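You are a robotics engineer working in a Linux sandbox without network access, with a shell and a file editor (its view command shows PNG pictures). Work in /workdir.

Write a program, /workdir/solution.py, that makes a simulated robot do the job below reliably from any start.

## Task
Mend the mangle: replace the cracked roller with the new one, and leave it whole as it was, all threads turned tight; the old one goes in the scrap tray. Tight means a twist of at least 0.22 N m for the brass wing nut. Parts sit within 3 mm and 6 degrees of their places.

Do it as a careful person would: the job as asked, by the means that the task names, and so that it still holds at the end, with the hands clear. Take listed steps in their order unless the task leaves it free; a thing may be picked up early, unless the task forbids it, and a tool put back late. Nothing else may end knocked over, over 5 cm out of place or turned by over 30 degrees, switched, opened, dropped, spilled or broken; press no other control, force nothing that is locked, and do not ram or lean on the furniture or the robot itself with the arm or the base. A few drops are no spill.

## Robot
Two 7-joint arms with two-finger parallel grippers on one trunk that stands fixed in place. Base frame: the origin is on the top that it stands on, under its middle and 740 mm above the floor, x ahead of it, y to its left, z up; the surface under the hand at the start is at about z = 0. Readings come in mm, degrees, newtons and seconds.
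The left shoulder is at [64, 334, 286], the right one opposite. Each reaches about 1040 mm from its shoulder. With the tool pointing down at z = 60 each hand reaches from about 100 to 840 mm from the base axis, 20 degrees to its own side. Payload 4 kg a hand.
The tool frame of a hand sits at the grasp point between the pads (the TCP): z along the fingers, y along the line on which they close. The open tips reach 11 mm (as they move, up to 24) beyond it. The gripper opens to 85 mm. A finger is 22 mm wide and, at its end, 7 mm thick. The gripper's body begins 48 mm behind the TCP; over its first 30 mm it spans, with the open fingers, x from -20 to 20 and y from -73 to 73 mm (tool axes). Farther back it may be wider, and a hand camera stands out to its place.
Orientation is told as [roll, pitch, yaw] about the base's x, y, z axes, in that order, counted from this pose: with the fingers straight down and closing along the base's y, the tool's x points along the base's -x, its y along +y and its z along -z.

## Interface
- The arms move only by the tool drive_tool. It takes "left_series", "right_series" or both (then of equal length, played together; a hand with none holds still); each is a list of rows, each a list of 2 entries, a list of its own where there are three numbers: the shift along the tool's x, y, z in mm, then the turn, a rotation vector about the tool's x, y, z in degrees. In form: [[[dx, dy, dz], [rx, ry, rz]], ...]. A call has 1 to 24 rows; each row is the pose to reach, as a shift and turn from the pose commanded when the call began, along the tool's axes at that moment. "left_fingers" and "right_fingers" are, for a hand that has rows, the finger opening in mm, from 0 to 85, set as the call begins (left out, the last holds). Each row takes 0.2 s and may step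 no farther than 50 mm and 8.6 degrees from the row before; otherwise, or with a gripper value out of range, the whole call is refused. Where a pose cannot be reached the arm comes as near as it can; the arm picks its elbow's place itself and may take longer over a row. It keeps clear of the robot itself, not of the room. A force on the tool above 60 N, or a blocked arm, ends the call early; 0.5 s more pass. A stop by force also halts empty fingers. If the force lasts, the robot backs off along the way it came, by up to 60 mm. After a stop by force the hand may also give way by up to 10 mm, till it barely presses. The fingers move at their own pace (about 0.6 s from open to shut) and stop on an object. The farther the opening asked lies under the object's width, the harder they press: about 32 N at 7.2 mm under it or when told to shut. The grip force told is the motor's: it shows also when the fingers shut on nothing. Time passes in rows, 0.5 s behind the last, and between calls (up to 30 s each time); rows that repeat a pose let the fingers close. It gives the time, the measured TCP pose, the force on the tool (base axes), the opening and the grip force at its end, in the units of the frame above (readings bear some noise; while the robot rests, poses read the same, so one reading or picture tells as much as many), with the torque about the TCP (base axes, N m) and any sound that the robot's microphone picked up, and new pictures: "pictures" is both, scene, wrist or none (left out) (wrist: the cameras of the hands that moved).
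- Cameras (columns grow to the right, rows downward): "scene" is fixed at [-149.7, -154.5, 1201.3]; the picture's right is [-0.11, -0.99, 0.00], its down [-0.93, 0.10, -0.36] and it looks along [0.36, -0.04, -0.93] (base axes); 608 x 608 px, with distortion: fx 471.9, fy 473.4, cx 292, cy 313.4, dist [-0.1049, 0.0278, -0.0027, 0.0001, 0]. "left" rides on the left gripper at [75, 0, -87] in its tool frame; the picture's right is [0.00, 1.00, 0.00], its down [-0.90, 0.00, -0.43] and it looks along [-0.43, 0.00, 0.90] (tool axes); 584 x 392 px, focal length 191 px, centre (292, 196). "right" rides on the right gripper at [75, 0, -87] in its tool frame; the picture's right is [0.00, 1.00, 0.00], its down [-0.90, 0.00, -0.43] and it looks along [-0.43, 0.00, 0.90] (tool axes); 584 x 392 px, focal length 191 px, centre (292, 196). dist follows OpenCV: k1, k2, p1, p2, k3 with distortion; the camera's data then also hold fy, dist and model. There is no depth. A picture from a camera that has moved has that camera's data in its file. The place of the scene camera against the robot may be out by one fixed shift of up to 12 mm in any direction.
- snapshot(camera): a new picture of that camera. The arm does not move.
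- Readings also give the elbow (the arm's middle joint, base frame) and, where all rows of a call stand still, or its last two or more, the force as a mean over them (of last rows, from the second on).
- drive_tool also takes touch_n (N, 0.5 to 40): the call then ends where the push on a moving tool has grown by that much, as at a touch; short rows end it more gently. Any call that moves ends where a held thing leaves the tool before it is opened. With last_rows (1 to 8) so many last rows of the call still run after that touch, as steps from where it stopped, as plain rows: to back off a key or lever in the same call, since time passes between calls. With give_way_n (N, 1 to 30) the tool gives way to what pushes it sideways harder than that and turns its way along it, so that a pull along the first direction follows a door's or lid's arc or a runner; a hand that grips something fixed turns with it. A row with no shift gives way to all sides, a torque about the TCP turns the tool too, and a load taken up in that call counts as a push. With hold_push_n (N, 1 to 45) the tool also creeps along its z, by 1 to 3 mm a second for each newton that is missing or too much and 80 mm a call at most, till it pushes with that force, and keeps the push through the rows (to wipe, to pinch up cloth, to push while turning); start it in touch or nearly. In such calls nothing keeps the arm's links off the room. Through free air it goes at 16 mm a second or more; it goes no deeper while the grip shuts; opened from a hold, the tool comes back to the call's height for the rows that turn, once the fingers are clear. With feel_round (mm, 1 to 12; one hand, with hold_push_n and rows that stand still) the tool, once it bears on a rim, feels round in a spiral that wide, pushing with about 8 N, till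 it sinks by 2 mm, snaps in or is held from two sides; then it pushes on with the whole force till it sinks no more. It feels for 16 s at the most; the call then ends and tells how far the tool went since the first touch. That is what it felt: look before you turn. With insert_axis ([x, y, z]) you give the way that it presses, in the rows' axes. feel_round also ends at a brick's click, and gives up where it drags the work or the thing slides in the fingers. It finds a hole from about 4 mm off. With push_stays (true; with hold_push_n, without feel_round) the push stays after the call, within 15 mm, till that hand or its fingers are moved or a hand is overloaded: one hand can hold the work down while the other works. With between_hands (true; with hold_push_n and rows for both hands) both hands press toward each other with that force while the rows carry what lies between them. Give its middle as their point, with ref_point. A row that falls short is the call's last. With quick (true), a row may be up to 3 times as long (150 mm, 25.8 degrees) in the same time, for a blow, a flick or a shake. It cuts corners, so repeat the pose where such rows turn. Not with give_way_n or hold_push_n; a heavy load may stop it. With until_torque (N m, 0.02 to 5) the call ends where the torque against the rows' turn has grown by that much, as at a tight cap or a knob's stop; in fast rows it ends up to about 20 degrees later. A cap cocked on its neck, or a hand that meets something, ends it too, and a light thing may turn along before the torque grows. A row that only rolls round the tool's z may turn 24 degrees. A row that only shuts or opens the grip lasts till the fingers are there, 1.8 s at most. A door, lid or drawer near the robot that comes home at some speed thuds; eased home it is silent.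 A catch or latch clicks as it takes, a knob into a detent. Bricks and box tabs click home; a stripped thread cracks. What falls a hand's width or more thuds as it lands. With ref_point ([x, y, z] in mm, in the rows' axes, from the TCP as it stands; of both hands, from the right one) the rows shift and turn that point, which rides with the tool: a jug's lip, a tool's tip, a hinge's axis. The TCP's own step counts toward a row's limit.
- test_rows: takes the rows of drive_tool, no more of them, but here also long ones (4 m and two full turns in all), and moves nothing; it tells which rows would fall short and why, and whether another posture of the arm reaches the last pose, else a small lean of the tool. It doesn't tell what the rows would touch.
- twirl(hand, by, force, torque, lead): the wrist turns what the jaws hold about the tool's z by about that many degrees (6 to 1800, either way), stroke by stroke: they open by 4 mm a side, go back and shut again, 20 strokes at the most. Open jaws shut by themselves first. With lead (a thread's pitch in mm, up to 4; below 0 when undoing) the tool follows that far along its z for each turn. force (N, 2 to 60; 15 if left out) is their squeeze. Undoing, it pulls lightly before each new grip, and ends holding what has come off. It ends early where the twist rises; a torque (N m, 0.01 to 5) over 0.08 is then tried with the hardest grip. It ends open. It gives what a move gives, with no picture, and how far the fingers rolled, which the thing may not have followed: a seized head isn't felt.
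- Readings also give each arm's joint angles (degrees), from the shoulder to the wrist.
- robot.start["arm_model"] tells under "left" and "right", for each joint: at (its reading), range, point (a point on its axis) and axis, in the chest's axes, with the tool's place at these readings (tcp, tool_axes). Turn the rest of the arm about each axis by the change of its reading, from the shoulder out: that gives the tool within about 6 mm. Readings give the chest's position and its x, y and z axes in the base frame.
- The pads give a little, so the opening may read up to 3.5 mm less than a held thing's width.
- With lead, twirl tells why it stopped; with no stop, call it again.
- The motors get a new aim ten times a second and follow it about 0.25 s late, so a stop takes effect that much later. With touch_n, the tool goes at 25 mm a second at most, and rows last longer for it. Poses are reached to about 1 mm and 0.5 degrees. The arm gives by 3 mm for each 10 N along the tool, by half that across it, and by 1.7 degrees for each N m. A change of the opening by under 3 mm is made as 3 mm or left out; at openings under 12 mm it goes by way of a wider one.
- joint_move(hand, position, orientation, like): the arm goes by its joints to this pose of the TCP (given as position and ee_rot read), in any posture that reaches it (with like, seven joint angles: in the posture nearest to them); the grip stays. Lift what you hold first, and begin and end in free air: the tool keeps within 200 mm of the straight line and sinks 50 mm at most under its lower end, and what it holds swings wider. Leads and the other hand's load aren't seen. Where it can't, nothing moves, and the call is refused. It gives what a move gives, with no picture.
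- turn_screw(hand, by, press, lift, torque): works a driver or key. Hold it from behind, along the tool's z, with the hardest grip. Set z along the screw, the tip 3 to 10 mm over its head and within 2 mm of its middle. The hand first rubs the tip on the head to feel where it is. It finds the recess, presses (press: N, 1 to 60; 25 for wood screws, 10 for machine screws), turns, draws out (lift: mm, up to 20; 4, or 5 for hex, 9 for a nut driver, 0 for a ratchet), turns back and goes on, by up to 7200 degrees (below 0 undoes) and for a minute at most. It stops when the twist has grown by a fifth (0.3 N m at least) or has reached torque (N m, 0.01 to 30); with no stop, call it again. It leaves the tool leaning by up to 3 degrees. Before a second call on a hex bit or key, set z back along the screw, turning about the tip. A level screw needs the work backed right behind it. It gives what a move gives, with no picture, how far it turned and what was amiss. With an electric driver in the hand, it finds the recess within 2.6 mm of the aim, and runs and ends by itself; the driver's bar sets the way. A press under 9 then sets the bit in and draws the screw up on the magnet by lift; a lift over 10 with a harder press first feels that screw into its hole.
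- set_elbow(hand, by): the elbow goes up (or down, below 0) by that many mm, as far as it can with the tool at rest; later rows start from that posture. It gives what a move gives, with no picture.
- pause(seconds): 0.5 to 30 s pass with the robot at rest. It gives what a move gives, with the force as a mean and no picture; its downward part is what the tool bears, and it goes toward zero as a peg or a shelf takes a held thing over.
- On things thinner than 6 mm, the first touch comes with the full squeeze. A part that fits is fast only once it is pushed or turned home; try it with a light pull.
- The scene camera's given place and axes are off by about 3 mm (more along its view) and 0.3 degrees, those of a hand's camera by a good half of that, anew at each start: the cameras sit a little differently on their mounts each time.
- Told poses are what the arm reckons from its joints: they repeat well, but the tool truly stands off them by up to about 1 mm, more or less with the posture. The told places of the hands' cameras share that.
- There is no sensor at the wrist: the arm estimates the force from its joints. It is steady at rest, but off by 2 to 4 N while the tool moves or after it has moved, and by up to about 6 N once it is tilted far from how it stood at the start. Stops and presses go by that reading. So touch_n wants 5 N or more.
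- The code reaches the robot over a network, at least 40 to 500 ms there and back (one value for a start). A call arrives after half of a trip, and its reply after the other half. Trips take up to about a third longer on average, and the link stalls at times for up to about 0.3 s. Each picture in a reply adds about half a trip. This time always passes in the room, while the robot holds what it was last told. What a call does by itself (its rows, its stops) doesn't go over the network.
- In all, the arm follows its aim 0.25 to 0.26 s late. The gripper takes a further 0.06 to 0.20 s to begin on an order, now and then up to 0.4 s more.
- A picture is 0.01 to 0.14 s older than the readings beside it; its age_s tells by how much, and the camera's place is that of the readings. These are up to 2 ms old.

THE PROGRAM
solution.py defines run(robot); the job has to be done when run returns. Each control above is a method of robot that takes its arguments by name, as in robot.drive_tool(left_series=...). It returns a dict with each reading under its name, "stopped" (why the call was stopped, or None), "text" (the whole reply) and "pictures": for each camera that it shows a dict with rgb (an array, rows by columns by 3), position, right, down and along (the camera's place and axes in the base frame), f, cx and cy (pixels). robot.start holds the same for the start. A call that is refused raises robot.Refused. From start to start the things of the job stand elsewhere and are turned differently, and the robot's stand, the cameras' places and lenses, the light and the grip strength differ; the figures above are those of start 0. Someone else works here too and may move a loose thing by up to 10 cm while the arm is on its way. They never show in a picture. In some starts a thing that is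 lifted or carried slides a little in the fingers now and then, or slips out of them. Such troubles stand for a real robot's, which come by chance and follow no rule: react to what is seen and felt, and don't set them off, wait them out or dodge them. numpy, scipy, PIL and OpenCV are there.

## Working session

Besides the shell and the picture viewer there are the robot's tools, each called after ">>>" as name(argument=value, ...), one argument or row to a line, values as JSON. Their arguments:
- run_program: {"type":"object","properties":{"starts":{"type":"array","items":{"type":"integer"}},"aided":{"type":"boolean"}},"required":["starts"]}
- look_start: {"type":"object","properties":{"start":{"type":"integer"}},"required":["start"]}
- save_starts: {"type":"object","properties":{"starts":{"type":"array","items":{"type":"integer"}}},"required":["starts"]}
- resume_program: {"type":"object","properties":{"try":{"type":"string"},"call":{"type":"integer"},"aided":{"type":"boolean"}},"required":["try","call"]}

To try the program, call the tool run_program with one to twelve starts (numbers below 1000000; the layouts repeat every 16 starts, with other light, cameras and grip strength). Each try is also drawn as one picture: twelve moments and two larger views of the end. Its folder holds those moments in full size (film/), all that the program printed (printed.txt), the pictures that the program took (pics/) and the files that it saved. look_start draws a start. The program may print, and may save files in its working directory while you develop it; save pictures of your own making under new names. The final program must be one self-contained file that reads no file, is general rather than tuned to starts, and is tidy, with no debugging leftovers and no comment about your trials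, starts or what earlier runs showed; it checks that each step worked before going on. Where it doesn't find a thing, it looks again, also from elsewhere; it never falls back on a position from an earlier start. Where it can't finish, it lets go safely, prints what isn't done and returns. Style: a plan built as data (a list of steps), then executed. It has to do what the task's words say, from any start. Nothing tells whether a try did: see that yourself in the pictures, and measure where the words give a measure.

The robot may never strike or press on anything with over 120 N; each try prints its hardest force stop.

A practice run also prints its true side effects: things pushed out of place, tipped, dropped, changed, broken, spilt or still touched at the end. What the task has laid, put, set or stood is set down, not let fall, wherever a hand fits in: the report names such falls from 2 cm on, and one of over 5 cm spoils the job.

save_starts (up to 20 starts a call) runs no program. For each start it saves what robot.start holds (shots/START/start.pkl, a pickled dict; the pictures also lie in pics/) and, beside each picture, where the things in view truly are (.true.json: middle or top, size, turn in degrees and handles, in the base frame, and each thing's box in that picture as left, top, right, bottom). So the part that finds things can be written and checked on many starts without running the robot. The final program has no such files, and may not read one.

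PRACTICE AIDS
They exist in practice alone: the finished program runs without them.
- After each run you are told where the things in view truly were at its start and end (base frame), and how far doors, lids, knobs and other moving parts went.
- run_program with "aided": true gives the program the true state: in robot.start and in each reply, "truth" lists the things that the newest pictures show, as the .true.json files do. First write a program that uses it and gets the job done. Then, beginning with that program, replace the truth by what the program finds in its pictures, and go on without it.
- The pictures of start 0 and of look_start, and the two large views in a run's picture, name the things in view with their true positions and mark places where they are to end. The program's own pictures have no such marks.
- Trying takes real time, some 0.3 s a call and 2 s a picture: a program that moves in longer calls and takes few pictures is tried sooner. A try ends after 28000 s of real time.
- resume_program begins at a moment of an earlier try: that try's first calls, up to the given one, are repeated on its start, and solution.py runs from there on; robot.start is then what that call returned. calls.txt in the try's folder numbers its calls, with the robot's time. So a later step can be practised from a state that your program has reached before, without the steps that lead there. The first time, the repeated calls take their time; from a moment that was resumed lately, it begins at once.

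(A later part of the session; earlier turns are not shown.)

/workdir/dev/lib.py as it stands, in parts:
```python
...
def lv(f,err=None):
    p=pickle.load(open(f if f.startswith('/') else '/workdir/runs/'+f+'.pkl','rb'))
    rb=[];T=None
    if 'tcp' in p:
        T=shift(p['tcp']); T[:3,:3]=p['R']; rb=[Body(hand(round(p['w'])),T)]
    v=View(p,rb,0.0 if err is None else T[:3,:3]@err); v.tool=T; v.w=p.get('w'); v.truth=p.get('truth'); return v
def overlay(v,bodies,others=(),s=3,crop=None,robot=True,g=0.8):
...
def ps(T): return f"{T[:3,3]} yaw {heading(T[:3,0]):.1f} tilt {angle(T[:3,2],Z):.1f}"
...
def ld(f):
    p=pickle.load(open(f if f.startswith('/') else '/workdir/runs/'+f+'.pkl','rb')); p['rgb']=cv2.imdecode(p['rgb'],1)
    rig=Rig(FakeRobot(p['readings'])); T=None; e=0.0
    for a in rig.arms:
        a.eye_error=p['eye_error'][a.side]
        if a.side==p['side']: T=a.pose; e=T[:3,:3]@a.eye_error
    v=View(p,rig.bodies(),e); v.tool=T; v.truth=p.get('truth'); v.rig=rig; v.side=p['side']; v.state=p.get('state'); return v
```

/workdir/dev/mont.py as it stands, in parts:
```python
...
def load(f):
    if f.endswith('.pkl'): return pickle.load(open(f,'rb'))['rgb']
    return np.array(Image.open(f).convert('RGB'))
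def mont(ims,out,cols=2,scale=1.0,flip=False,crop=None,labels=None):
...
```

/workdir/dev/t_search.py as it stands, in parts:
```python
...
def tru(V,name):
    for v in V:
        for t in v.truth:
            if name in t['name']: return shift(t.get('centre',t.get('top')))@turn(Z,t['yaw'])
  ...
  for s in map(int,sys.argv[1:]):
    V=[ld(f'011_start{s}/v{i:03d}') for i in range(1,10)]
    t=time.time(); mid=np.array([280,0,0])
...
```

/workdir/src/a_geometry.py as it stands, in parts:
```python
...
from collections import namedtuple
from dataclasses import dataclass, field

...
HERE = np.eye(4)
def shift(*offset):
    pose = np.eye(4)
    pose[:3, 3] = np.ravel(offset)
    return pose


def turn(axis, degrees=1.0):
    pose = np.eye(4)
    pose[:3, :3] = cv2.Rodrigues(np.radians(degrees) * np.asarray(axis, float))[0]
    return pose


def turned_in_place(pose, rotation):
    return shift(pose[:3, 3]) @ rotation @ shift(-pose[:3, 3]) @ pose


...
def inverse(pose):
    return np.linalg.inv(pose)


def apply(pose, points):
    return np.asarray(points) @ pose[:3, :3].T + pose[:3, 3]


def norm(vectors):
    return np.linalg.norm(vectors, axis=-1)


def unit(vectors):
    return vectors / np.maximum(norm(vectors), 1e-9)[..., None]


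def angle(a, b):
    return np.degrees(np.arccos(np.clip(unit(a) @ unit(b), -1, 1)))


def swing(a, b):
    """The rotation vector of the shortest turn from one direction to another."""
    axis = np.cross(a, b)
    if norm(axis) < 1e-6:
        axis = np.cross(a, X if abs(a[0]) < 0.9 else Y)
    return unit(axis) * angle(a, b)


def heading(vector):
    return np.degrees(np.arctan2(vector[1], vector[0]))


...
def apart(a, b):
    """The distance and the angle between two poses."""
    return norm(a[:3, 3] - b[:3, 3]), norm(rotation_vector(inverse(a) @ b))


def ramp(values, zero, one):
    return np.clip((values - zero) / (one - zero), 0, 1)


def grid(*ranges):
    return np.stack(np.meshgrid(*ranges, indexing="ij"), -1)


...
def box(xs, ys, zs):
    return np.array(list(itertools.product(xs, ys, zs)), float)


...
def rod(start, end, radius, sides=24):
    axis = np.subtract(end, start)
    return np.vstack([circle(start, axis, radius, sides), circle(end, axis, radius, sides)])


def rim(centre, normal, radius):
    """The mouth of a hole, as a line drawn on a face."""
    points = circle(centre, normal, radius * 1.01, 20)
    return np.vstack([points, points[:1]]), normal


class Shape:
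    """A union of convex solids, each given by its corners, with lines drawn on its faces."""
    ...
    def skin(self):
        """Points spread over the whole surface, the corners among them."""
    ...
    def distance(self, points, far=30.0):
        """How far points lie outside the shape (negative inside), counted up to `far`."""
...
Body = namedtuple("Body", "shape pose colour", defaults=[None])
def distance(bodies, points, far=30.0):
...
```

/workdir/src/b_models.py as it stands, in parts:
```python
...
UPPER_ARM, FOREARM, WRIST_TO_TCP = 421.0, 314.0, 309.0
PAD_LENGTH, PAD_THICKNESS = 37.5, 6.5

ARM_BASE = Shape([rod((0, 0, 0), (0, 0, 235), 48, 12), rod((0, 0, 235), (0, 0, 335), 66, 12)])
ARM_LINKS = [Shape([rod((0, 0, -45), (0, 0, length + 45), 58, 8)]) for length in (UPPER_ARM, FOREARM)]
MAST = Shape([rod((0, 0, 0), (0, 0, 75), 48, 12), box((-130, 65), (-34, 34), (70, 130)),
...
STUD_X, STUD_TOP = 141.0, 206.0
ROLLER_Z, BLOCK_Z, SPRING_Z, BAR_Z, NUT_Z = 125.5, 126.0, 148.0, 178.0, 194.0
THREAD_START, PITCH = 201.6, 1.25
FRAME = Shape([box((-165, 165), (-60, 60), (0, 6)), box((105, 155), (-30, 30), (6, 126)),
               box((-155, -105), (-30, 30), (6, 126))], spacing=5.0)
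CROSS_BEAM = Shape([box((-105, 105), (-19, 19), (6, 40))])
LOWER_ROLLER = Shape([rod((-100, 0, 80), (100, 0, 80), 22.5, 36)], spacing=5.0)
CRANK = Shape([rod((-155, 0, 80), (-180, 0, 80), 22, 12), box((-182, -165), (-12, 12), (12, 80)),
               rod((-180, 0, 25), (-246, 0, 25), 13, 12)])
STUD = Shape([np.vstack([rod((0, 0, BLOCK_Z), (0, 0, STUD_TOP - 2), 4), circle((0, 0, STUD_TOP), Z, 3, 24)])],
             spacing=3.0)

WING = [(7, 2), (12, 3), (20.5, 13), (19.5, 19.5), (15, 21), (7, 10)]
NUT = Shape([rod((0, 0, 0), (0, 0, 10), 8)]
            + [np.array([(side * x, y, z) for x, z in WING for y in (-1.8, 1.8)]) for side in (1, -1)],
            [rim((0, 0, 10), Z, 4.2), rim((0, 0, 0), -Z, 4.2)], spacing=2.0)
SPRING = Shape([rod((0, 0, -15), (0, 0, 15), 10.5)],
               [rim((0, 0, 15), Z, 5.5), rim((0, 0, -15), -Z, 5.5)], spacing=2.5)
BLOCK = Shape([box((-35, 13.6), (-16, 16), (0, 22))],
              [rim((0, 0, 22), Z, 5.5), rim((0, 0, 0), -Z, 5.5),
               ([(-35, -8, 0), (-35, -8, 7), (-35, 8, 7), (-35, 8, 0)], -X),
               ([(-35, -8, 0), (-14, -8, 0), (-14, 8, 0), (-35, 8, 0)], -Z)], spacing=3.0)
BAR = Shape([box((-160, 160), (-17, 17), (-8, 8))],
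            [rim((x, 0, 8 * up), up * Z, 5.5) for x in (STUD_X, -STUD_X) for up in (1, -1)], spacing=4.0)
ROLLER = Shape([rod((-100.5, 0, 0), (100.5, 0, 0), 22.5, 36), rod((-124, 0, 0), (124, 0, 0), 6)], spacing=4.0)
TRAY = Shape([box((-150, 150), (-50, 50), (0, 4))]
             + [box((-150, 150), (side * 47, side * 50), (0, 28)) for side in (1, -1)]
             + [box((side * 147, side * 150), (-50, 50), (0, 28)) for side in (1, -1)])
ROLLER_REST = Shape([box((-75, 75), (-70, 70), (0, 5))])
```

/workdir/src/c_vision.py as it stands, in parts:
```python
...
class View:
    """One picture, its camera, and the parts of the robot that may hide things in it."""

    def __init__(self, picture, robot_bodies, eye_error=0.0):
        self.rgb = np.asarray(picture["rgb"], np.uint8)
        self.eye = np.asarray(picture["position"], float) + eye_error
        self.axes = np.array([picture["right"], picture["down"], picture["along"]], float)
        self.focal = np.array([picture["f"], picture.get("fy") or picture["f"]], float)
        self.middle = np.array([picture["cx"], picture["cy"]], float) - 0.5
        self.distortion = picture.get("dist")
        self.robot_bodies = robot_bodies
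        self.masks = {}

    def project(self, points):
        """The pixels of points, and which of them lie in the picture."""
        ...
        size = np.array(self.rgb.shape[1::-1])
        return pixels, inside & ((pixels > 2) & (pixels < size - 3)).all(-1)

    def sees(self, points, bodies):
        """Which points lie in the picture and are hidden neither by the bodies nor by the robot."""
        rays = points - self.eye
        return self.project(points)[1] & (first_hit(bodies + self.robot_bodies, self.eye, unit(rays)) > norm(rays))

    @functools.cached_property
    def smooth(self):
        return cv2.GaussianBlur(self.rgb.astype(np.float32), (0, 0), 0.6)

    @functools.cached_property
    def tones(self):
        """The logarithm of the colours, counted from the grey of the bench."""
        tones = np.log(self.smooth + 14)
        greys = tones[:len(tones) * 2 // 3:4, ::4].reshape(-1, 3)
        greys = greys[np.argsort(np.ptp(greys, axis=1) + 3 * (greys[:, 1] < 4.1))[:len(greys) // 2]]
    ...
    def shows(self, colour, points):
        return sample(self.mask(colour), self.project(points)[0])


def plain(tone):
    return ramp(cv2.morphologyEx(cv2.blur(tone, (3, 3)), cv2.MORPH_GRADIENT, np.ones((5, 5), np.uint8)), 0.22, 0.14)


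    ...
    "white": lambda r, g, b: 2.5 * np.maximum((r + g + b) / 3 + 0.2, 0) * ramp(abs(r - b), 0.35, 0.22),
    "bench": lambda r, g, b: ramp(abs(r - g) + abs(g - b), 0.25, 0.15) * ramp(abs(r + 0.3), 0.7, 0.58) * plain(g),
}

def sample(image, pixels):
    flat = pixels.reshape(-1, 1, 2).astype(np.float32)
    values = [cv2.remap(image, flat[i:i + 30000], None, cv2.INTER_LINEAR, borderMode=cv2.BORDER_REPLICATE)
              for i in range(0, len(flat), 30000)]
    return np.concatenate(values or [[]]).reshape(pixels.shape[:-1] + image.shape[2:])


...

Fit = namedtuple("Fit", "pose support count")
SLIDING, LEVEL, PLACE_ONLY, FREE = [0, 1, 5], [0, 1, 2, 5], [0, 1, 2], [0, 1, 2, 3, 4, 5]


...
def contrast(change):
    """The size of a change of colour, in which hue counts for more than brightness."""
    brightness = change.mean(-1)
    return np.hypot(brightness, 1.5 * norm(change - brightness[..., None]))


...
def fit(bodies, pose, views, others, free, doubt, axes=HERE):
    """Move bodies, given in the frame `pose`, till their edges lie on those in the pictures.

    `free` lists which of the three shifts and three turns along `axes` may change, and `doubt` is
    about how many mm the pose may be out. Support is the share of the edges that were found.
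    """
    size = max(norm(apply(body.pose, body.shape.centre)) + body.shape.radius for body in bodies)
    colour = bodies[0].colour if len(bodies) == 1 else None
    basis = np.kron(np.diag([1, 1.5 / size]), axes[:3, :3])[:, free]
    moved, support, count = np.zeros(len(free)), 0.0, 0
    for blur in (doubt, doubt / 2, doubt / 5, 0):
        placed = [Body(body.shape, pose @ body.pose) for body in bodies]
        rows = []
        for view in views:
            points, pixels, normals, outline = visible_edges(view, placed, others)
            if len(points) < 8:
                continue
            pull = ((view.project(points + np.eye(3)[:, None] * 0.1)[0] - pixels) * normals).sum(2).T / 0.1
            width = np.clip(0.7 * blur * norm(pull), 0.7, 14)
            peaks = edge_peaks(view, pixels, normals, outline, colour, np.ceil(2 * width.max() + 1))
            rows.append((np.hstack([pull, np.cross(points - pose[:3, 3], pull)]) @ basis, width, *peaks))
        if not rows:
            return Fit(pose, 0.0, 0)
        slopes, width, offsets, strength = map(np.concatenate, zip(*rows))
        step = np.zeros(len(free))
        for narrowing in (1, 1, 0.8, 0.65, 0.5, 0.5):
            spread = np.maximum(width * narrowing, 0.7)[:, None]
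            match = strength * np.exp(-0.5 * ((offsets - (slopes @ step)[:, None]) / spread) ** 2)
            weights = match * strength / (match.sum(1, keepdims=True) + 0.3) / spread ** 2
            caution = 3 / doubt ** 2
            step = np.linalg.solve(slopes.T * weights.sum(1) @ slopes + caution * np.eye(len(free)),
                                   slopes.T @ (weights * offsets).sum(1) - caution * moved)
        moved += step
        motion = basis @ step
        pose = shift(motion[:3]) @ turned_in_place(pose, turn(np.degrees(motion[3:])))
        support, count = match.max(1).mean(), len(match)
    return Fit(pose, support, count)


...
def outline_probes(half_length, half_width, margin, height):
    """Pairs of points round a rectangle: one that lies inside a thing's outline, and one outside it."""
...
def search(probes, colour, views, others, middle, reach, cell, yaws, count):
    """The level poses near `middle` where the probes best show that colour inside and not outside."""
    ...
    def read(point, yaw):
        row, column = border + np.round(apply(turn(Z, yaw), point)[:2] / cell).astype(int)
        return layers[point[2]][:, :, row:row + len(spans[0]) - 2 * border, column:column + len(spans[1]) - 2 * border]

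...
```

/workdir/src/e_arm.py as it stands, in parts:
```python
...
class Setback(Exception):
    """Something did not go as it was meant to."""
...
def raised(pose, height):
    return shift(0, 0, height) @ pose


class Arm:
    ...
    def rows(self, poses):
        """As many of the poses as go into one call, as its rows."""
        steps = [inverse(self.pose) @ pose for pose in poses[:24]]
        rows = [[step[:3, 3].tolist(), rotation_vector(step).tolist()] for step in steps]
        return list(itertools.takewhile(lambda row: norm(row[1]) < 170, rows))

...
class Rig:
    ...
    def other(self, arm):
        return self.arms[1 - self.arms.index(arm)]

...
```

View /workdir/dev/a.png

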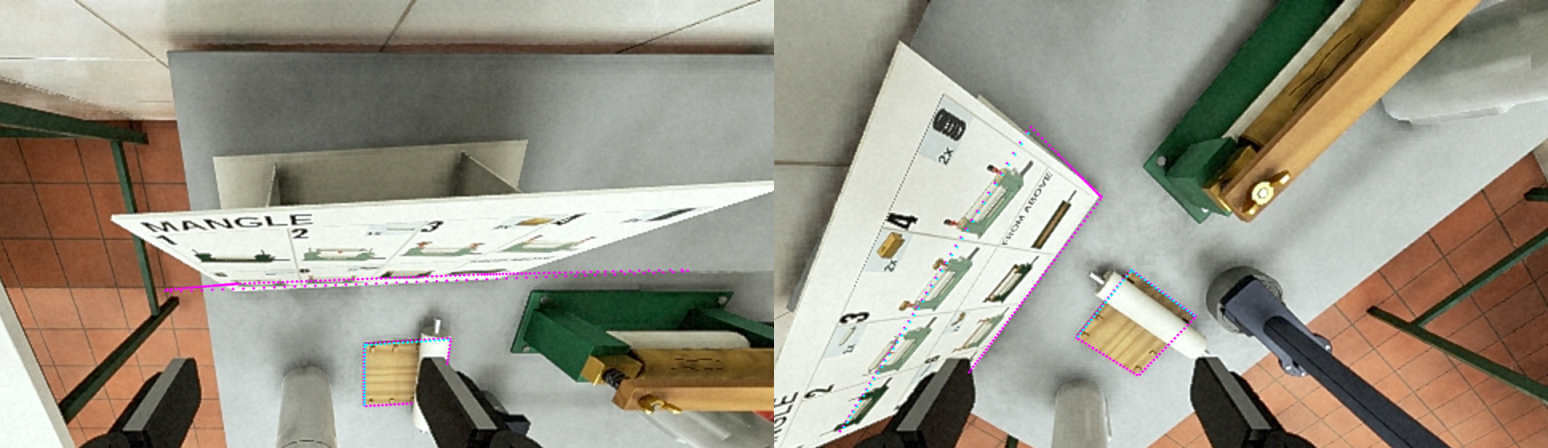

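```bash
cd /workdir; python - <<'E'
s=open('src/b_models.py').read()
a=s.index('@functools.cache\ndef pads'); b=s.index('@functools.cache\ndef hand')
s=s[:a]+s[b:]
s=s.replace("PAD_LENGTH, PAD_THICKNESS = 37.5, 6.5\n","PAD_LENGTH = 37.5\n")
s=s.replace("ARM_LINKS =","ARM_ROOM = Shape([rod((0, 0, 335), (0, 0, 520), 55, 12)])\nARM_LINKS =")
s=s.replace("WING = [(7, 2), (12, 3), (20.5, 13), (19.5, 19.5), (15, 21), (7, 10)]","WING = [(7, 1.5), (12, 3), (19, 9.5), (20.5, 15), (19.5, 19), (16, 21), (12.5, 19), (6.5, 10.5)]")
s=s.replace("rod((0, 0, 0), (0, 0, 10), 8)","rod((0, 0, 0), (0, 0, 10.5), 8)").replace("rim((0, 0, 10), Z, 4.2)","rim((0, 0, 10.5), Z, 4.2)").replace("(-1.8, 1.8)","(-1.9, 1.9)")
s=s.rstrip()+'''
PAGE = shift(0, 0, 6) @ turn(X, 60) @ shift(0, 148.5, 0)
LEAFLET = Shape([apply(PAGE, box((-210, 210), (-148.5, 148.5), (-2, 0)))], spacing=12.0)
LEAFLET_STAND = Shape([np.vstack([apply(PAGE, box((-218, 218), (-156, 156), [8])), box((-218, 218), [200], (0, 10))])])


'''
open('src/b_models.py','w').write(s)

s=open('src/c_vision.py').read()
s=s.replace('''eye_error=0.0):
        self.rgb = np.asarray(picture["rgb"], np.uint8)
        self.eye = np.asarray(picture["position"], float) + eye_error
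        self.axes = np.array([picture["right"], picture["down"], picture["along"]], float)
''','''eye_error=(0, 0, 0)):
        self.rgb = np.asarray(picture["rgb"], np.uint8)
        self.axes = np.array([picture["right"], picture["down"], picture["along"]], float)
        self.eye = picture["position"] + eye_error @ self.axes
''')
s=s.replace('''Fit = namedtuple("Fit", "pose support count")
SLIDING, LEVEL, PLACE_ONLY, FREE = [0, 1, 5], [0, 1, 2, 5], [0, 1, 2], [0, 1, 2, 3, 4, 5]
''','''Fit = namedtuple("Fit", "pose support eye_error")
SLIDING, LEVEL, FREE, BETWEEN_PADS, EYE = [0, 1, 5], [0, 1, 2, 5], [0, 1, 2, 3, 4, 5], [0, 2, 4], [6, 7, 8]
''')
s=s.replace('''    `free` lists which of the three shifts and three turns along `axes` may change, and `doubt` is
    about how many mm the pose may be out. Support is the share of the edges that were found.
''','''    `free` lists what may change: three shifts and three turns along `axes`, and three shifts of the
    camera on its mount, which the views take on. `doubt` is about how many mm the pose may be out.
    Support is the share of the edges that were found.
''')
s=s.replace("basis = np.kron(np.diag([1, 1.5 / size]), axes[:3, :3])[:, free]\n    moved, support, count = np.zeros(len(free)), 0.0, 0","basis = np.kron(np.diag([1, 1.5 / size, 1]), axes[:3, :3])[:, free]\n    moved, support = np.zeros(len(free)), 0.0")
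s=s.replace("            rows.append((np.hstack([pull, np.cross(points - pose[:3, 3], pull)]) @ basis, width, *peaks))\n        if not rows:\n            return Fit(pose, 0.0, 0)","            slopes = np.hstack([pull, np.cross(points - pose[:3, 3], pull), -pull @ view.axes.T])\n            rows.append((slopes @ basis, width, *peaks))\n        if not rows:\n            return Fit(pose, 0.0, np.zeros(3))")
s=s.replace('''turn(np.degrees(motion[3:])))
        support, count = match.max(1).mean(), len(match)
    return Fit(pose, support, count)''','''turn(np.degrees(motion[3:6])))
        for view in views:
            view.eye = view.eye + motion[6:] @ view.axes
        support = match.max(1).sum() / (len(match) + 10)
    return Fit(pose, support, (basis @ moved)[6:])''')
s=s.replace('''    "bench": lambda r, g, b: ramp(abs(r - g) + abs(g - b), 0.25, 0.15) * ramp(abs(r + 0.3), 0.7, 0.58) * plain(g),
''','''    "gaudy": lambda r, g, b: ramp(abs(r - g) + abs(g - b), 0.25, 0.4),
    "bench": lambda r, g, b: ramp(abs(r - g) + abs(g - b), 0.25, 0.15) * ramp(abs(r + 0.2), 0.8, 0.65) * plain(g),
''')
open('src/c_vision.py','w').write(s)
s=open('dev/lib.py').read()
s=s.replace("v=View(p,rb,0.0 if err is None else T[:3,:3]@err);","v=View(p,rb); v.eye=v.eye+(0.0 if err is None else T[:3,:3]@err);").replace("e=0.0\n","e=(0,0,0)\n").replace("e=T[:3,:3]@a.eye_error","e=a.eye_error")
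open('dev/lib.py','w').write(s)
E
cat > src/d_things.py <<'E'
# ---------------------------------------------------------------- the kinds of things

Grip = namedtuple("Grip", "centre axis width depths ahead cost", defaults=[0, 0])
Grip.__doc__ = """Where the pads close on a thing, along which of its axes, and how wide it is there.

The fingertips go between the two `depths` past the centre, and `ahead` of it toward the camera."""


@dataclass(eq=False)
class Kind:
    """What one sort of thing looks like, how it can lie, which turns leave it the same, and its grips."""
    shape: Shape
    colour: str
    probes: np.ndarray
    search_yaws: range
    rests: list
    twins: list
    grips: list = field(default_factory=list)
    round_about: np.ndarray = None

    def lying(self, rotation):
        """The pose, so turned, in which it rests on the ground with its middle over the origin."""
        middle = apply(rotation, self.shape.centre)
        return shift(-middle[0], -middle[1], -apply(rotation, self.shape.corners)[:, 2].min()) @ rotation

    def like(self, pose, other):
        """Of the poses that look the same as this one, the one nearest to the other."""
        pose = max((pose @ twin for twin in self.twins), key=lambda twin: (twin * other)[:3, :3].sum())
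        if self.round_about is None:
            return pose
        rotation = turn(swing(other[:3, :3] @ self.round_about, pose[:3, :3] @ self.round_about))
        return shift(pose[:3, 3]) @ rotation @ shift(-other[:3, 3]) @ other

    def squared(self, pose):
        """The same pose, with a round thing that lies on its side rolled so that its y is level."""
        if self.round_about is None or abs(pose[2, :3] @ self.round_about) > 0.9:
            return pose
        level = unit(np.cross(Z, pose[:3, :3] @ self.round_about))
        return turned_in_place(pose, turn(swing(pose[:3, 1], level if level @ pose[:3, 1] > 0 else -level)))


def spun(axis, step, whole=360):
    return [turn(axis, degrees) for degrees in range(0, whole, step)]


def combined(firsts, seconds):
    return [first @ second for first in firsts for second in seconds]


NUTS = Kind(NUT, "yellow", outline_probes(3, 3, 22, 8), range(1),
            combined(spun(Z, 30, 180), spun(X, 180)) + combined(spun(Z, 30), [turn(X, 90), turn(X, 120)]),
            spun(Z, 180),
            [Grip((0, 0, 5.5), apply(turn(Z, flat), Y), 15, (1, 3.2)) for flat in (22.5, -22.5)])
SPRINGS = Kind(SPRING, "black", outline_probes(4, 4, 22, 13), range(1),
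               [HERE] + combined(spun(Z, 30, 180), [turn(Y, 90)]), combined(spun(X, 180), spun(Z, 15)),
               [Grip((0, 0, 0), side[:3, 1], 21, (0, 5)) for side in spun(Z, 30, 180)], Z)
BLOCKS = Kind(BLOCK, "yellow", outline_probes(7, 7, 32, 15), range(1),
              combined(spun(Z, 30), spun(X, 90) + [turn(Y, 90), turn(Y, -90)]), [HERE],
              [Grip((-9, 0, 11), Y, 32, (2, 6)), Grip((-9, 0, 11), Y, 32, (-2, -0.5), 0, 0.1),
               Grip((-11, 0, 11), X, 49, (0, 6), 0, 1), Grip((-11, 0, 11), Z, 22, (0, 6), 0, 1)])
BARS = Kind(BAR, "yellow", outline_probes(145, 6, 28, 12), range(0, 180, 5),
            spun(X, 90, 180), combined(spun(X, 180), spun(Z, 180)),
            [Grip((0, 0, 0), Y, 34, (1, 4.5), ahead, cost) for ahead, cost in ((50, 0), (0, 2), (85, 3))]
            + [Grip((0, 0, 0), Z, 16, (-8, -6), 30)])
NEW_ROLLERS = Kind(ROLLER, "white", outline_probes(85, 10, 28, 25), range(0, 180, 6),
                   [HERE], combined(spun(Z, 180), spun(X, 12)),
                   [Grip((0, 0, 0), apply(turn(X, lean), Y), 45, (5, 10), ahead, abs(ahead - 10) / 20)
                    for lean in (0, 12, -12, 24, -24) for ahead in (10, 25, 40, -10, -25, -40)], X)
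OLD_ROLLERS = replace(NEW_ROLLERS, colour="yellow")
TRAYS = Kind(TRAY, "red", outline_probes(135, 35, 35, 14), range(0, 180, 10), [HERE], spun(Z, 180))
RESTS = Kind(ROLLER_REST, "yellow", outline_probes(60, 55, 30, 5), range(0, 180, 10), [HERE], spun(Z, 180))


@dataclass(eq=False)
class Thing:
    """A loose thing: where it is thought to be, and where it belongs in the mangle's frame."""
    name: str
    kind: Kind
    seat: np.ndarray = None
    pose: np.ndarray = None

    def at(self, pose):
        return Body(self.kind.shape, pose, self.kind.colour)


# ---------------------------------------------------------------- recognising things

Sighting = namedtuple("Sighting", "quality pose")
CONVINCING = 0.33


def sight(kind, pose, views, others, free, doubt, axes=HERE):
    """Fit a thing to the pictures; the quality counts both its edges and its colour."""
    fitted = fit([Body(kind.shape, HERE, kind.colour)], pose, views, others, free, doubt, axes)
    points = apply(fitted.pose, kind.shape.skin[len(kind.shape.corners)::5])
    coloured = np.concatenate([view.shows(kind.colour, points[view.sees(points, others)]) for view in views])
    return Sighting(fitted.support * ramp(coloured.clip(0, 1).sum() / (len(coloured) + 1), 0.15, 0.65), fitted.pose)


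def best_of(sightings):
    return max(sightings, key=lambda sighting: sighting.quality, default=Sighting(0.0, None))


def sharpen(kind, pose, views, others):
    """The closest fit from a rough pose; the thing is taken to lean only if that is plainly better."""
    level = sight(kind, pose, views, others, LEVEL, 4)
    leaning = sight(kind, sight(kind, level.pose, views, others, FREE, 6).pose, views, others, FREE, 3)
    return leaning if leaning.quality > level.quality + 0.03 and apart(level.pose, leaning.pose)[1] > 1.5 else level


def spots(kind, views, others, middle, reach, count):
    """The places, best first, where the pictures show a patch of the right size and colour."""
    cell = 3 if kind.shape.radius < 50 and max(reach) < 300 else 5
    return search(kind.probes, kind.colour, views, others, middle, reach, cell, kind.search_yaws, count)


def recognise(kind, spot, views, others):
    """Try each way in which a thing may lie at a spot."""
    rough = [sight(kind, spot @ kind.lying(rest), views, others, LEVEL, 8) for rest in kind.rests]
    rough.sort(key=lambda sighting: -sighting.quality)
    return best_of(sharpen(kind, sighting.pose, views, others) for sighting in rough[:5])


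E
sed -i 's/from dataclasses import dataclass, field/from dataclasses import dataclass, field, replace/' src/a_geometry.py
cat > src/f_scene.py <<'E'
# ---------------------------------------------------------------- what is known of the bench

CELL = 10.0


class Scene:
    """The mangle, the loose things, the clutter, the bare parts of the bench and its edges."""

    def __init__(self):
        ends = {"plain end": shift(STUD_X, 0, 0), "crank end": turn(Z, 180) @ shift(STUD_X, 0, 0)}
        things = [Thing("pressure bar", BARS, shift(0, 0, BAR_Z)), Thing("scrap tray", TRAYS),
                  Thing("cracked roller", OLD_ROLLERS, shift(0, 0, ROLLER_Z)),
                  Thing("new roller", NEW_ROLLERS, shift(0, 0, ROLLER_Z)), Thing("roller rest", RESTS)]
        for name, kind, height in (("wing nut", NUTS, NUT_Z), ("spring", SPRINGS, SPRING_Z), ("block", BLOCKS, BLOCK_Z)):
            things += [Thing(f"{name}, {end}", kind, raised(stud, height)) for end, stud in ends.items()]
        self.things = {thing.name: thing for thing in things}
        self.frame = [Body(FRAME, HERE, "green"), Body(CROSS_BEAM, HERE, "green"), Body(LOWER_ROLLER, HERE, "white"),
                      Body(CRANK, HERE, "black")] + [Body(STUD, stud) for stud in ends.values()]
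        self.mangle, self.clutter, self.walls = None, [], np.zeros((0, 3))
        self.cells = grid(np.arange(-250, 950, CELL), np.arange(-1150, 1150, CELL), [0.0])[:, :, 0]
        self.bare = np.zeros(self.cells.shape[:2], bool)

    def bodies(self, without=None):
        fixed = [body._replace(pose=self.mangle @ body.pose) for body in self.frame if self.mangle is not None]
        return fixed + self.clutter + [thing.at(thing.pose) for thing in self.things.values()
                                       if thing is not without and thing.pose is not None]

    def in_seat(self, part):
        seat = self.mangle @ part.seat
        length, degrees = apart(part.kind.like(part.pose, seat), seat)
        return length < 2.8 and (angle(part.pose[:3, 2], Z) < 10 if part.kind is NUTS else degrees < 5)

    def stud_under(self, nut):
        """The foot of the stud that this nut is on, if it is on one."""
        for stud in self.bodies():
            offset = (nut.pose - stud.pose)[:3, 3]
            if stud.shape is STUD and norm(offset[:2]) < 3 and offset[2] > NUT_Z - 4 and nut.pose[2, 2] > 0.9:
                return stud.pose[:3, 3]
        return None

    def find_mangle(self, views):
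        parts = [thing for thing in self.things.values() if thing.seat is not None and thing.kind is not NEW_ROLLERS]
        whole = self.frame + [part.at(part.seat) for part in parts]
        places = search(outline_probes(155, 50, 25, 6), "green", views, [], *WHOLE_BENCH, 8, range(0, 180, 6), 3)
        fits = [fit(whole, place @ end, views, [], SLIDING, 15) for _, place in places for end in spun(Z, 180)]
        best = max(fits, key=lambda fitted: fitted.support, default=None)
        if best is None or best.support < CONVINCING:
            raise Setback("the mangle is not in sight")
        self.mangle = best.pose
        for part in parts:
            part.pose = self.mangle @ part.seat

    def measure_mangle(self, views, keep):
        """Fit the mangle together with the camera's place on its mount, which is the answer."""
        parts = [part for part in self.things.values()
                 if part.seat is not None and part.pose is not None and self.in_seat(part)]
        whole = self.frame + [part.at(inverse(self.mangle) @ part.pose) for part in parts]
        fitted = fit([body for body in whole if body.shape is not CRANK], self.mangle, views, [], SLIDING + EYE, 6)
        if fitted.support < CONVINCING:
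            raise Setback("the mangle does not look as it should")
        if keep:
            for part in parts:
                part.pose = fitted.pose @ inverse(self.mangle) @ part.pose
            self.mangle = fitted.pose
        return fitted.eye_error

    def find_leaflet(self, views):
        probes = apply(PAGE, outline_probes(198, 136, 27, 0)).round()
        places = search(probes, "white", views, self.bodies(), *WHOLE_BENCH, 10, range(0, 360, 6), 12)
        fits = [fit([Body(LEAFLET, HERE, "white")], place, views, self.bodies(), SLIDING, 15) for _, place in places]
        best = max(fits, key=lambda fitted: fitted.support, default=None)
        if best is not None and best.support > CONVINCING:
            self.clutter.append(Body(LEAFLET_STAND, best.pose, "white"))

    def candidates(self, thing, views, count=4):
        """Where on the whole bench a big thing may be, best first."""
        others = self.bodies(thing)
        sightings = [sight(thing.kind, spot @ thing.kind.lying(HERE), views, others, LEVEL, 10)
                     for _, spot in spots(thing.kind, views, others, *WHOLE_BENCH, count)]
        return sorted(sightings, key=lambda sighting: -sighting.quality)

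    def vote(self, colour, views, without=None):
        """For each cell of the bench, the share of the views of it in which it has that colour."""
        points, agreed, asked = self.cells.reshape(-1, 3), 0.0, 0.02
        for view in views:
            weight = view.sees(points, self.bodies(without)) * unit(points - view.eye)[:, 2] ** 2
            agreed, asked = agreed + weight * view.shows(colour, points), asked + weight
        return (agreed / asked).reshape(self.bare.shape)

    def footprints(self, bodies):
        covered = np.zeros(self.bare.shape, np.uint8)
        for shape, pose, _ in bodies:
            corners = (apply(pose, shape.corners) - self.cells[0, 0])[:, 1::-1] / CELL
            cv2.fillConvexPoly(covered, cv2.convexHull(corners.round().astype(np.int32)), 1)
        return covered > 0

    def map_bench(self, views, trunk):
        """Find the bare bench round the mangle, its edges, and what else stands on it."""
        patches = ndimage.label(ndimage.binary_opening(self.vote("bench", views) > 0.7, np.ones((3, 3))))[0]
        near = ndimage.binary_dilation(self.footprints([Body(FRAME, self.mangle)]), iterations=12)
        self.bare = np.isin(patches, patches[near]) & (patches > 0)
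        if self.bare.sum() < 500:
            raise Setback("no bare bench is in sight")
        corners = cv2.boxPoints(cv2.minAreaRect(self.cells[self.bare][:, :2].astype(np.float32)))
        edges = ConvexHull(corners).equations
        self.walls = edges[edges[:, 0] > -0.7]
        on_bench = (self.cells[..., :2] @ edges[:, :2].T + edges[:, 2]).max(-1) < 0
        known = ndimage.binary_dilation(self.footprints(self.bodies() + trunk), iterations=3)
        lumps, count = ndimage.label(ndimage.binary_opening((self.vote("gaudy", views) > 0.6) & on_bench & ~known))
        for lump in range(1, count + 1):
            foot = self.cells[ndimage.binary_dilation(lumps == lump)]
            self.clutter.append(Body(Shape([np.vstack([foot, foot + 110 * Z])]), HERE))

    def room(self, without, trunk):
        """For each cell, how far it is from anything that is not bare bench; tall things count for nearer."""
        bodies = self.bodies(without) + trunk
        tall = [body for body in bodies if apply(body.pose, body.shape.corners)[:, 2].max() > 60]
        return CELL * np.minimum(ndimage.distance_transform_edt(self.bare & ~self.footprints(bodies)),
                                 ndimage.distance_transform_edt(~self.footprints(tall)) - 2.5)

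    def lookup(self, values, points):
        index = np.round((points - self.cells[0, 0])[..., :2] / CELL).astype(int).clip(0, np.array(values.shape) - 1)
        return values[index[..., 0], index[..., 1]]

    def gap(self, body, obstacles):
        """The least distance from a body to the obstacles and to any wall along the bench's edges."""
        points = apply(body.pose, body.shape.skin)
        studs = [apply(stud.pose, STUD.skin[::3]) for stud in obstacles if stud.shape is STUD]
        return min(distance(obstacles, points).min(), *[distance([body], stud).min() for stud in studs],
                   -(points[:, :2] @ self.walls[:, :2].T + self.walls[:, 2]).max(initial=-np.inf))


E
python - <<'E'
s=open('/workdir/src/b_models.py').read()
s=s.replace("125.5, 126.0, 148.0, 178.0, 194.0","125.5, 126.0, 163.0, 186.0, 194.0")
open('/workdir/src/b_models.py','w').write(s)
s=open('/workdir/src/f_scene.py').read()
s=s.replace("CELL = 10.0\n","CELL = 10.0\nWHOLE_BENCH = np.array([300.0, 0.0, 0.0]), (400, 950)\n")
open('/workdir/src/f_scene.py','w').write(s)
E
cat > dev/t_scene.py <<'E'
import sys; sys.path.insert(0,'/workdir/dev')
from t_search import *
ims=[]
for s in map(int,sys.argv[1:]):
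    V=[ld(f'011_start{s}/v{i:03d}') for i in range(1,10)]
    t=time.time(); S=Scene(); _fit=fit; rec=[]
    import lib
    def spy(*a,**k):
        r=_fit(*a,**k); rec.append(round(float(r.support),2)); return r
    lib.fit=spy
    S.find_mangle(V); print(s,'M',ps(S.mangle)[:-9],rec[:4],end=' '); rec.clear()
    S.find_leaflet(V); T=tru(V,'leaf'); print('leaf',np.round(apart(S.clutter[0].pose@shift(0,96,133),T)) if S.clutter and T is not None else None,sorted(rec)[::-1][:4]); lib.fit=_fit
    for n in ('scrap tray','new roller','roller rest'):
        c=S.candidates(S.things[n],V); print('    ',n[:6],[(round(float(q),2),p[:3,3].astype(int).tolist()) for q,p in c[:3 if 'new' in n else 2]],end='')
        S.things[n].pose=c[0].pose
    S.map_bench(V,V[0].rig.trunk); print('\n     walls',S.walls[:,2].round(),'clutter',len(S.clutter),round(time.time()-t,1))
    pickle.dump((S.mangle,{n:t.pose for n,t in S.things.items()},[(None if b.shape is LEAFLET_STAND else b.shape.corners,b.pose) for b in S.clutter],S.walls,S.bare),open(f'/tmp/scene{s}.pkl','wb'))
    im=np.repeat((S.vote('bench',V)*150)[...,None],3,2).astype(np.uint8); im[S.bare]=255; fp=S.footprints(S.bodies()); im[fp]=im[fp]//2+np.uint8([120,0,0]); ims.append(im[::-1,::-1])
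mont(ims,'/workdir/dev/a.png',4,1.7,labels=sys.argv[1:])
E
python dev/t_scene.py 0 1 2 3 4 5 7 8 9 11 14 15
```

```text
0 M [ 248.07 -248.33    0.  ] yaw 90.0 [0.5, 0.47, 0.13, 0.13] leaf [0. 1.] [0.48, 0.31, 0.21, 0.13]
     scrap  [(0.43, [170, -612, -10]), (0.3, [48, -612, -9])]     new ro [(0.43, [237, -58, 21]), (0.3, [255, -57, 22]), (0.16, [315, -55, 22])]     roller [(0.59, [205, 75, -2]), (0.34, [205, 20, -5])]
     walls [-1161.  -435.  -588.] clutter 5 9.2
1 M [ 195.26 -198.78    0.  ] yaw 90.1 [0.52, 0.5, 0.2, 0.18] leaf [1. 0.] [0.38, 0.36, 0.31, 0.29]
     scrap  [(0.41, [120, -562, -5]), (0.33, [41, -563, -5])]     new ro [(0.43, [76, 105, 28]), (0.28, [11, 98, 28]), (0.16, [161, 114, 28])]     roller [(0.53, [72, 143, 0]), (0.22, [13, 569, -4])]
     walls [-1150.  -560.  -490.] clutter 7 8.8
2 M [245.77 149.57   0.  ] yaw 89.9 [0.49, 0.49, 0.33, 0.33] leaf [3. 0.] [0.45, 0.16, 0.14, 0.14]
     scrap  [(0.33, [170, -209, 2]), (0.23, [115, -209, 3])]     new ro [(0.33, [78, 142, 23]), (0.29, [107, 156, 23]), (0.24, [146, 176, 23])]     roller [(0.44, [206, 472, 0]), (0.34, [195, 938, -26])]
     walls [-1160.  -788. -1186.] clutter 8 9.3
3 M [ 246.8  -302.31    0.  ] yaw 90.0 [0.48, 0.45, 0.21, 0.22] leaf [0. 0.] [0.39, 0.29, 0.28, 0.25]
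     scrap  [(0.4, [167, -666, -11]), (0.28, [94, -666, -12])]     new ro [(0.49, [530, 130, 29]), (0.37, [185, -48, 31]), (0.18, [236, -49, 32])]     roller [(0.31, [186, -10, 1]), (0.18, [128, 467, -1])]
     walls [ -397. -1152.  -597.] clutter 5 8.9
4 M [ 243.22 -250.9     0.  ] yaw 89.9 [0.51, 0.49, 0.18, 0.17] leaf [1. 0.] [0.35, 0.28, 0.25, 0.23]
     scrap  [(0.32, [167, -596, 12]), (0.22, [127, -599, 9])]     new ro [(0.39, [226, 63, 30]), (0.23, [271, 79, 30]), (0.15, [343, 103, 30])]     roller [(0.59, [213, 100, 1]), (0.25, [42, 522, -4])]
     walls [-1150.  -610.   -60.] clutter 6 8.7
5 M [ 193.62 -300.11    0.  ] yaw 89.8 [0.54, 0.52, 0.32, 0.32] leaf [2. 0.] [0.43, 0.27, 0.25, 0.25]
     scrap  [(0.5, [114, -662, -2]), (0.34, [50, -663, -2])]     new ro [(0.46, [205, -14, 31]), (0.33, [536, 117, 31]), (0.27, [231, -29, 32])]     roller [(0.37, [223, 25, 5]), (0.31, [360, 466, 0])]
     walls [ -395. -1153.  -547.] clutter 5 8.5
7 M [ 194.71 -202.46    0.  ] yaw 90.1 [0.57, 0.55, 0.21, 0.19] leaf [699.  87.] [0.4, 0.35, 0.34, 0.32]
     scrap  [(0.41, [119, -562, 2]), (0.14, [215, -663, 1])]     new ro [(0.4, [90, 108, 27]), (0.24, [292, 138, 21]), (0.17, [168, 114, 28])]     roller [(0.41, [81, 154, -4]), (0.22, [33, 569, -2])]
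     walls [-1150.  -490.  -590.] clutter 6 8.5
8 M [ 195.98 -252.37    0.  ] yaw 89.7 [0.52, 0.5, 0.26, 0.26] leaf [1. 0.] [0.42, 0.37, 0.36, 0.31]
     scrap  [(0.48, [115, -613, 0]), (0.36, [37, -613, 0])]     new ro [(0.52, [211, -37, 23]), (0.41, [226, -35, 24]), (0.28, [269, -30, 24])]     roller [(0.62, [156, 74, 0]), (0.36, [154, 19, -5])]
     walls [-1150.  -560.  -440.] clutter 5 9.0
9 M [ 194.32 -199.68    0.  ] yaw 90.0 [0.47, 0.46, 0.2, 0.22] leaf None [0.31, 0.3, 0.28, 0.2]
     scrap  [(0.38, [120, -561, -2]), (0.11, [146, -459, 0])]     new ro [(0.32, [201, 0, 20]), (0.16, [284, 0, 21]), (0.12, [124, 1, 20])]     roller [(0.52, [153, 126, -1]), (0.21, [159, 41, 12])]
     walls [-1150.  -580.  -490.] clutter 4 8.9
11 M [245.18 147.79   0.  ] yaw 90.0 [0.53, 0.52, 0.32, 0.32] leaf [2. 0.] [0.44, 0.23, 0.23, 0.16]
     scrap  [(0.41, [169, -214, -1]), (0.29, [117, -214, -1])]     new ro [(0.44, [333, 285, 21]), (0.13, [411, 305, 7]), (0.12, [417, 354, 20])]     roller [(0.58, [206, 474, 0]), (0.21, [206, 418, 2])]
     walls [-1162.  -807. -1194.] clutter 8 8.8
14 M [ 242.98 -248.47    0.  ] yaw 89.8 [0.49, 0.47, 0.16, 0.14] leaf [788.  95.] [0.41, 0.37, 0.33, 0.15]
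     scrap  [(0.36, [167, -615, -6]), (0.27, [60, -615, -4])]     new ro [(0.24, [112, -142, 25]), (0.2, [373, 9, 0]), (0.08, [456, 30, 26])]     roller [(0.53, [203, 77, 0]), (0.13, [224, 518, 3])]
     walls [-1150.  -440.  -600.] clutter 5 8.4
15 M [ 244.79 -199.04    0.  ] yaw 90.1 [0.53, 0.51, 0.31, 0.31] leaf [1. 0.] [0.42, 0.21, 0.19, 0.18]
     scrap  [(0.4, [168, -561, 0]), (0.21, [225, -561, 0])]     new ro [(0.4, [254, 100, 24]), (0.25, [299, 81, 24]), (0.25, [325, 69, 24])]     roller [(0.34, [267, 143, -3]), (0.3, [15, 572, -2])]
     walls [-1150. -1140.  -940.] clutter 6 8.2
```

View /workdir/dev/a.png

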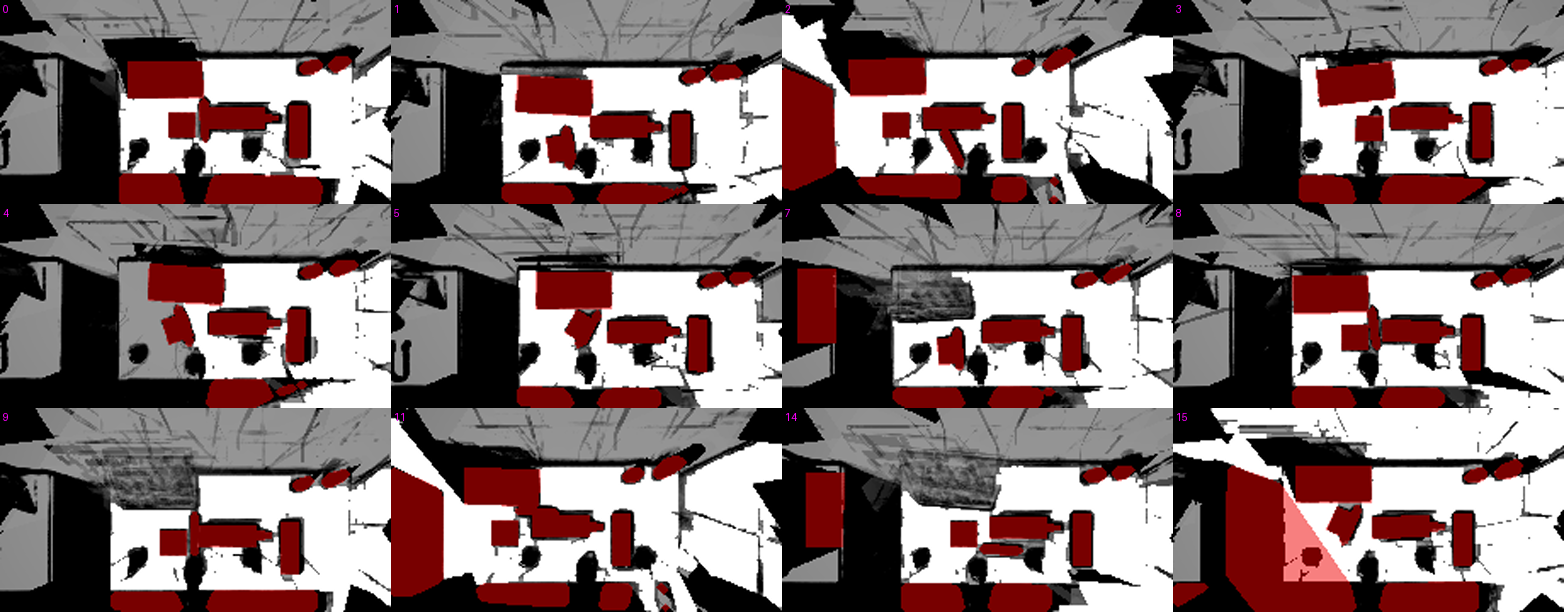

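```bash
cd /workdir; cat > dev/t_edge.py <<'E'
import sys; sys.path.insert(0,'/workdir/dev')
from t_search import *
for s in map(int,sys.argv[1:]):
    V=[ld(f'011_start{s}/v{i:03d}') for i in range(1,10)]
    M,P,_,_,_=pickle.load(open(f'/tmp/scene{s}.pkl','rb')); S=Scene(); S.mangle=M
    for n,p in P.items(): S.things[n].pose=p
    out=[]
    for q in spun(Z,90):
        F=M@q; d=np.arange(180,900,4.); pts=apply(F,grid(d,np.arange(-300,301,20.),[0.])[:,:,0])
        agreed,asked=0,np.zeros(len(d)-4)+3.
        for v in V:
            w=(v.sees(pts.reshape(-1,3),S.bodies())*unit(pts-v.eye)[...,2].ravel()**2).reshape(pts.shape[:2])
            t=sample(v.tones,v.project(pts)[0]); w=np.minimum(w[4:],w[:-4])
            agreed=agreed+(w*ramp(contrast(t[4:]-t[:-4]),0.04,0.15)).sum(1); asked+=w.sum(1)
        p=agreed/asked; pk=np.flatnonzero((p==ndimage.maximum_filter(p,15))&(p>.3))
        out.append(f"{heading(F[:,0]):.0f}: "+' '.join(f"{d[i+2]:.0f}={p[i]:.2f}" for i in pk[:3]))
    print(s,' | '.join(out))
E
python dev/t_edge.py 0 1 2 3 4 5 7 8 9 11 14 15
```

```text
0 90: 208=0.82 704=0.86 796=0.59 | -180: 340=0.93 424=0.69 532=0.79 | -90: 304=0.40 352=0.40 400=0.49 | 0: 376=0.90
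1 90: 196=0.40 260=0.34 336=0.35 | -180: 192=0.47 336=0.94 404=0.67 | -90: 304=0.44 352=0.41 392=0.49 | 0: 388=0.95 552=0.47 612=0.36
2 90: 192=0.39 240=0.34 700=0.85 | 180: 212=0.41 252=0.39 340=0.94 | -90: 300=0.50 424=0.42 696=0.79 | -0: 364=0.92 848=0.84
3 90: 236=0.49 272=0.47 584=0.34 | 180: 344=0.88 420=0.73 524=0.73 | -90: 304=0.45 352=0.43 400=0.48 | -0: 360=0.75 640=0.42
4 90: 308=0.43 372=0.34 524=0.31 | 180: 336=0.92 420=0.48 492=0.69 | -90: 708=0.49 756=0.40 | -0: 376=0.72 572=0.44 628=0.33
5 90: 260=0.57 316=0.46 572=0.34 | 180: 336=0.93 460=0.72 552=0.74 | -90: 304=0.38 444=0.38 696=0.80 | -0: 388=0.83 460=0.31 560=0.47
7 90: 232=0.55 276=0.45 580=0.31 | -180: 188=0.49 332=0.94 480=0.76 | -90: 300=0.40 440=0.30 700=0.80 | 0: 388=0.97 556=0.48
8 90: 188=0.44 252=0.81 544=0.31 | 180: 336=0.93 400=0.63 468=0.34 | -90: 300=0.34 436=0.34 700=0.70 | -0: 360=0.91 392=0.94 556=0.52
9 90: 188=0.82 700=0.85 752=0.59 | -180: 332=0.94 388=0.72 492=0.80 | -90: 300=0.37 436=0.42 712=0.63 | 0: 388=0.89 556=0.37
11 90: 188=0.50 240=0.49 412=0.34 | -180: 340=0.94 416=0.60 508=0.34 | -90: 300=0.46 436=0.35 696=0.86 | 0: 360=0.92 564=0.32 596=0.39
14 90: 188=0.34 240=0.42 696=0.93 | 180: 188=0.36 336=0.93 420=0.35 | -90: 308=0.41 356=0.43 404=0.47 | -0: 396=0.79 580=0.45
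15 90: 188=0.35 240=0.48 700=0.88 | -180: 332=0.91 440=0.69 572=0.82 | -90: 300=0.38 440=0.30 696=0.77 | 0: 364=0.85 864=0.78
```

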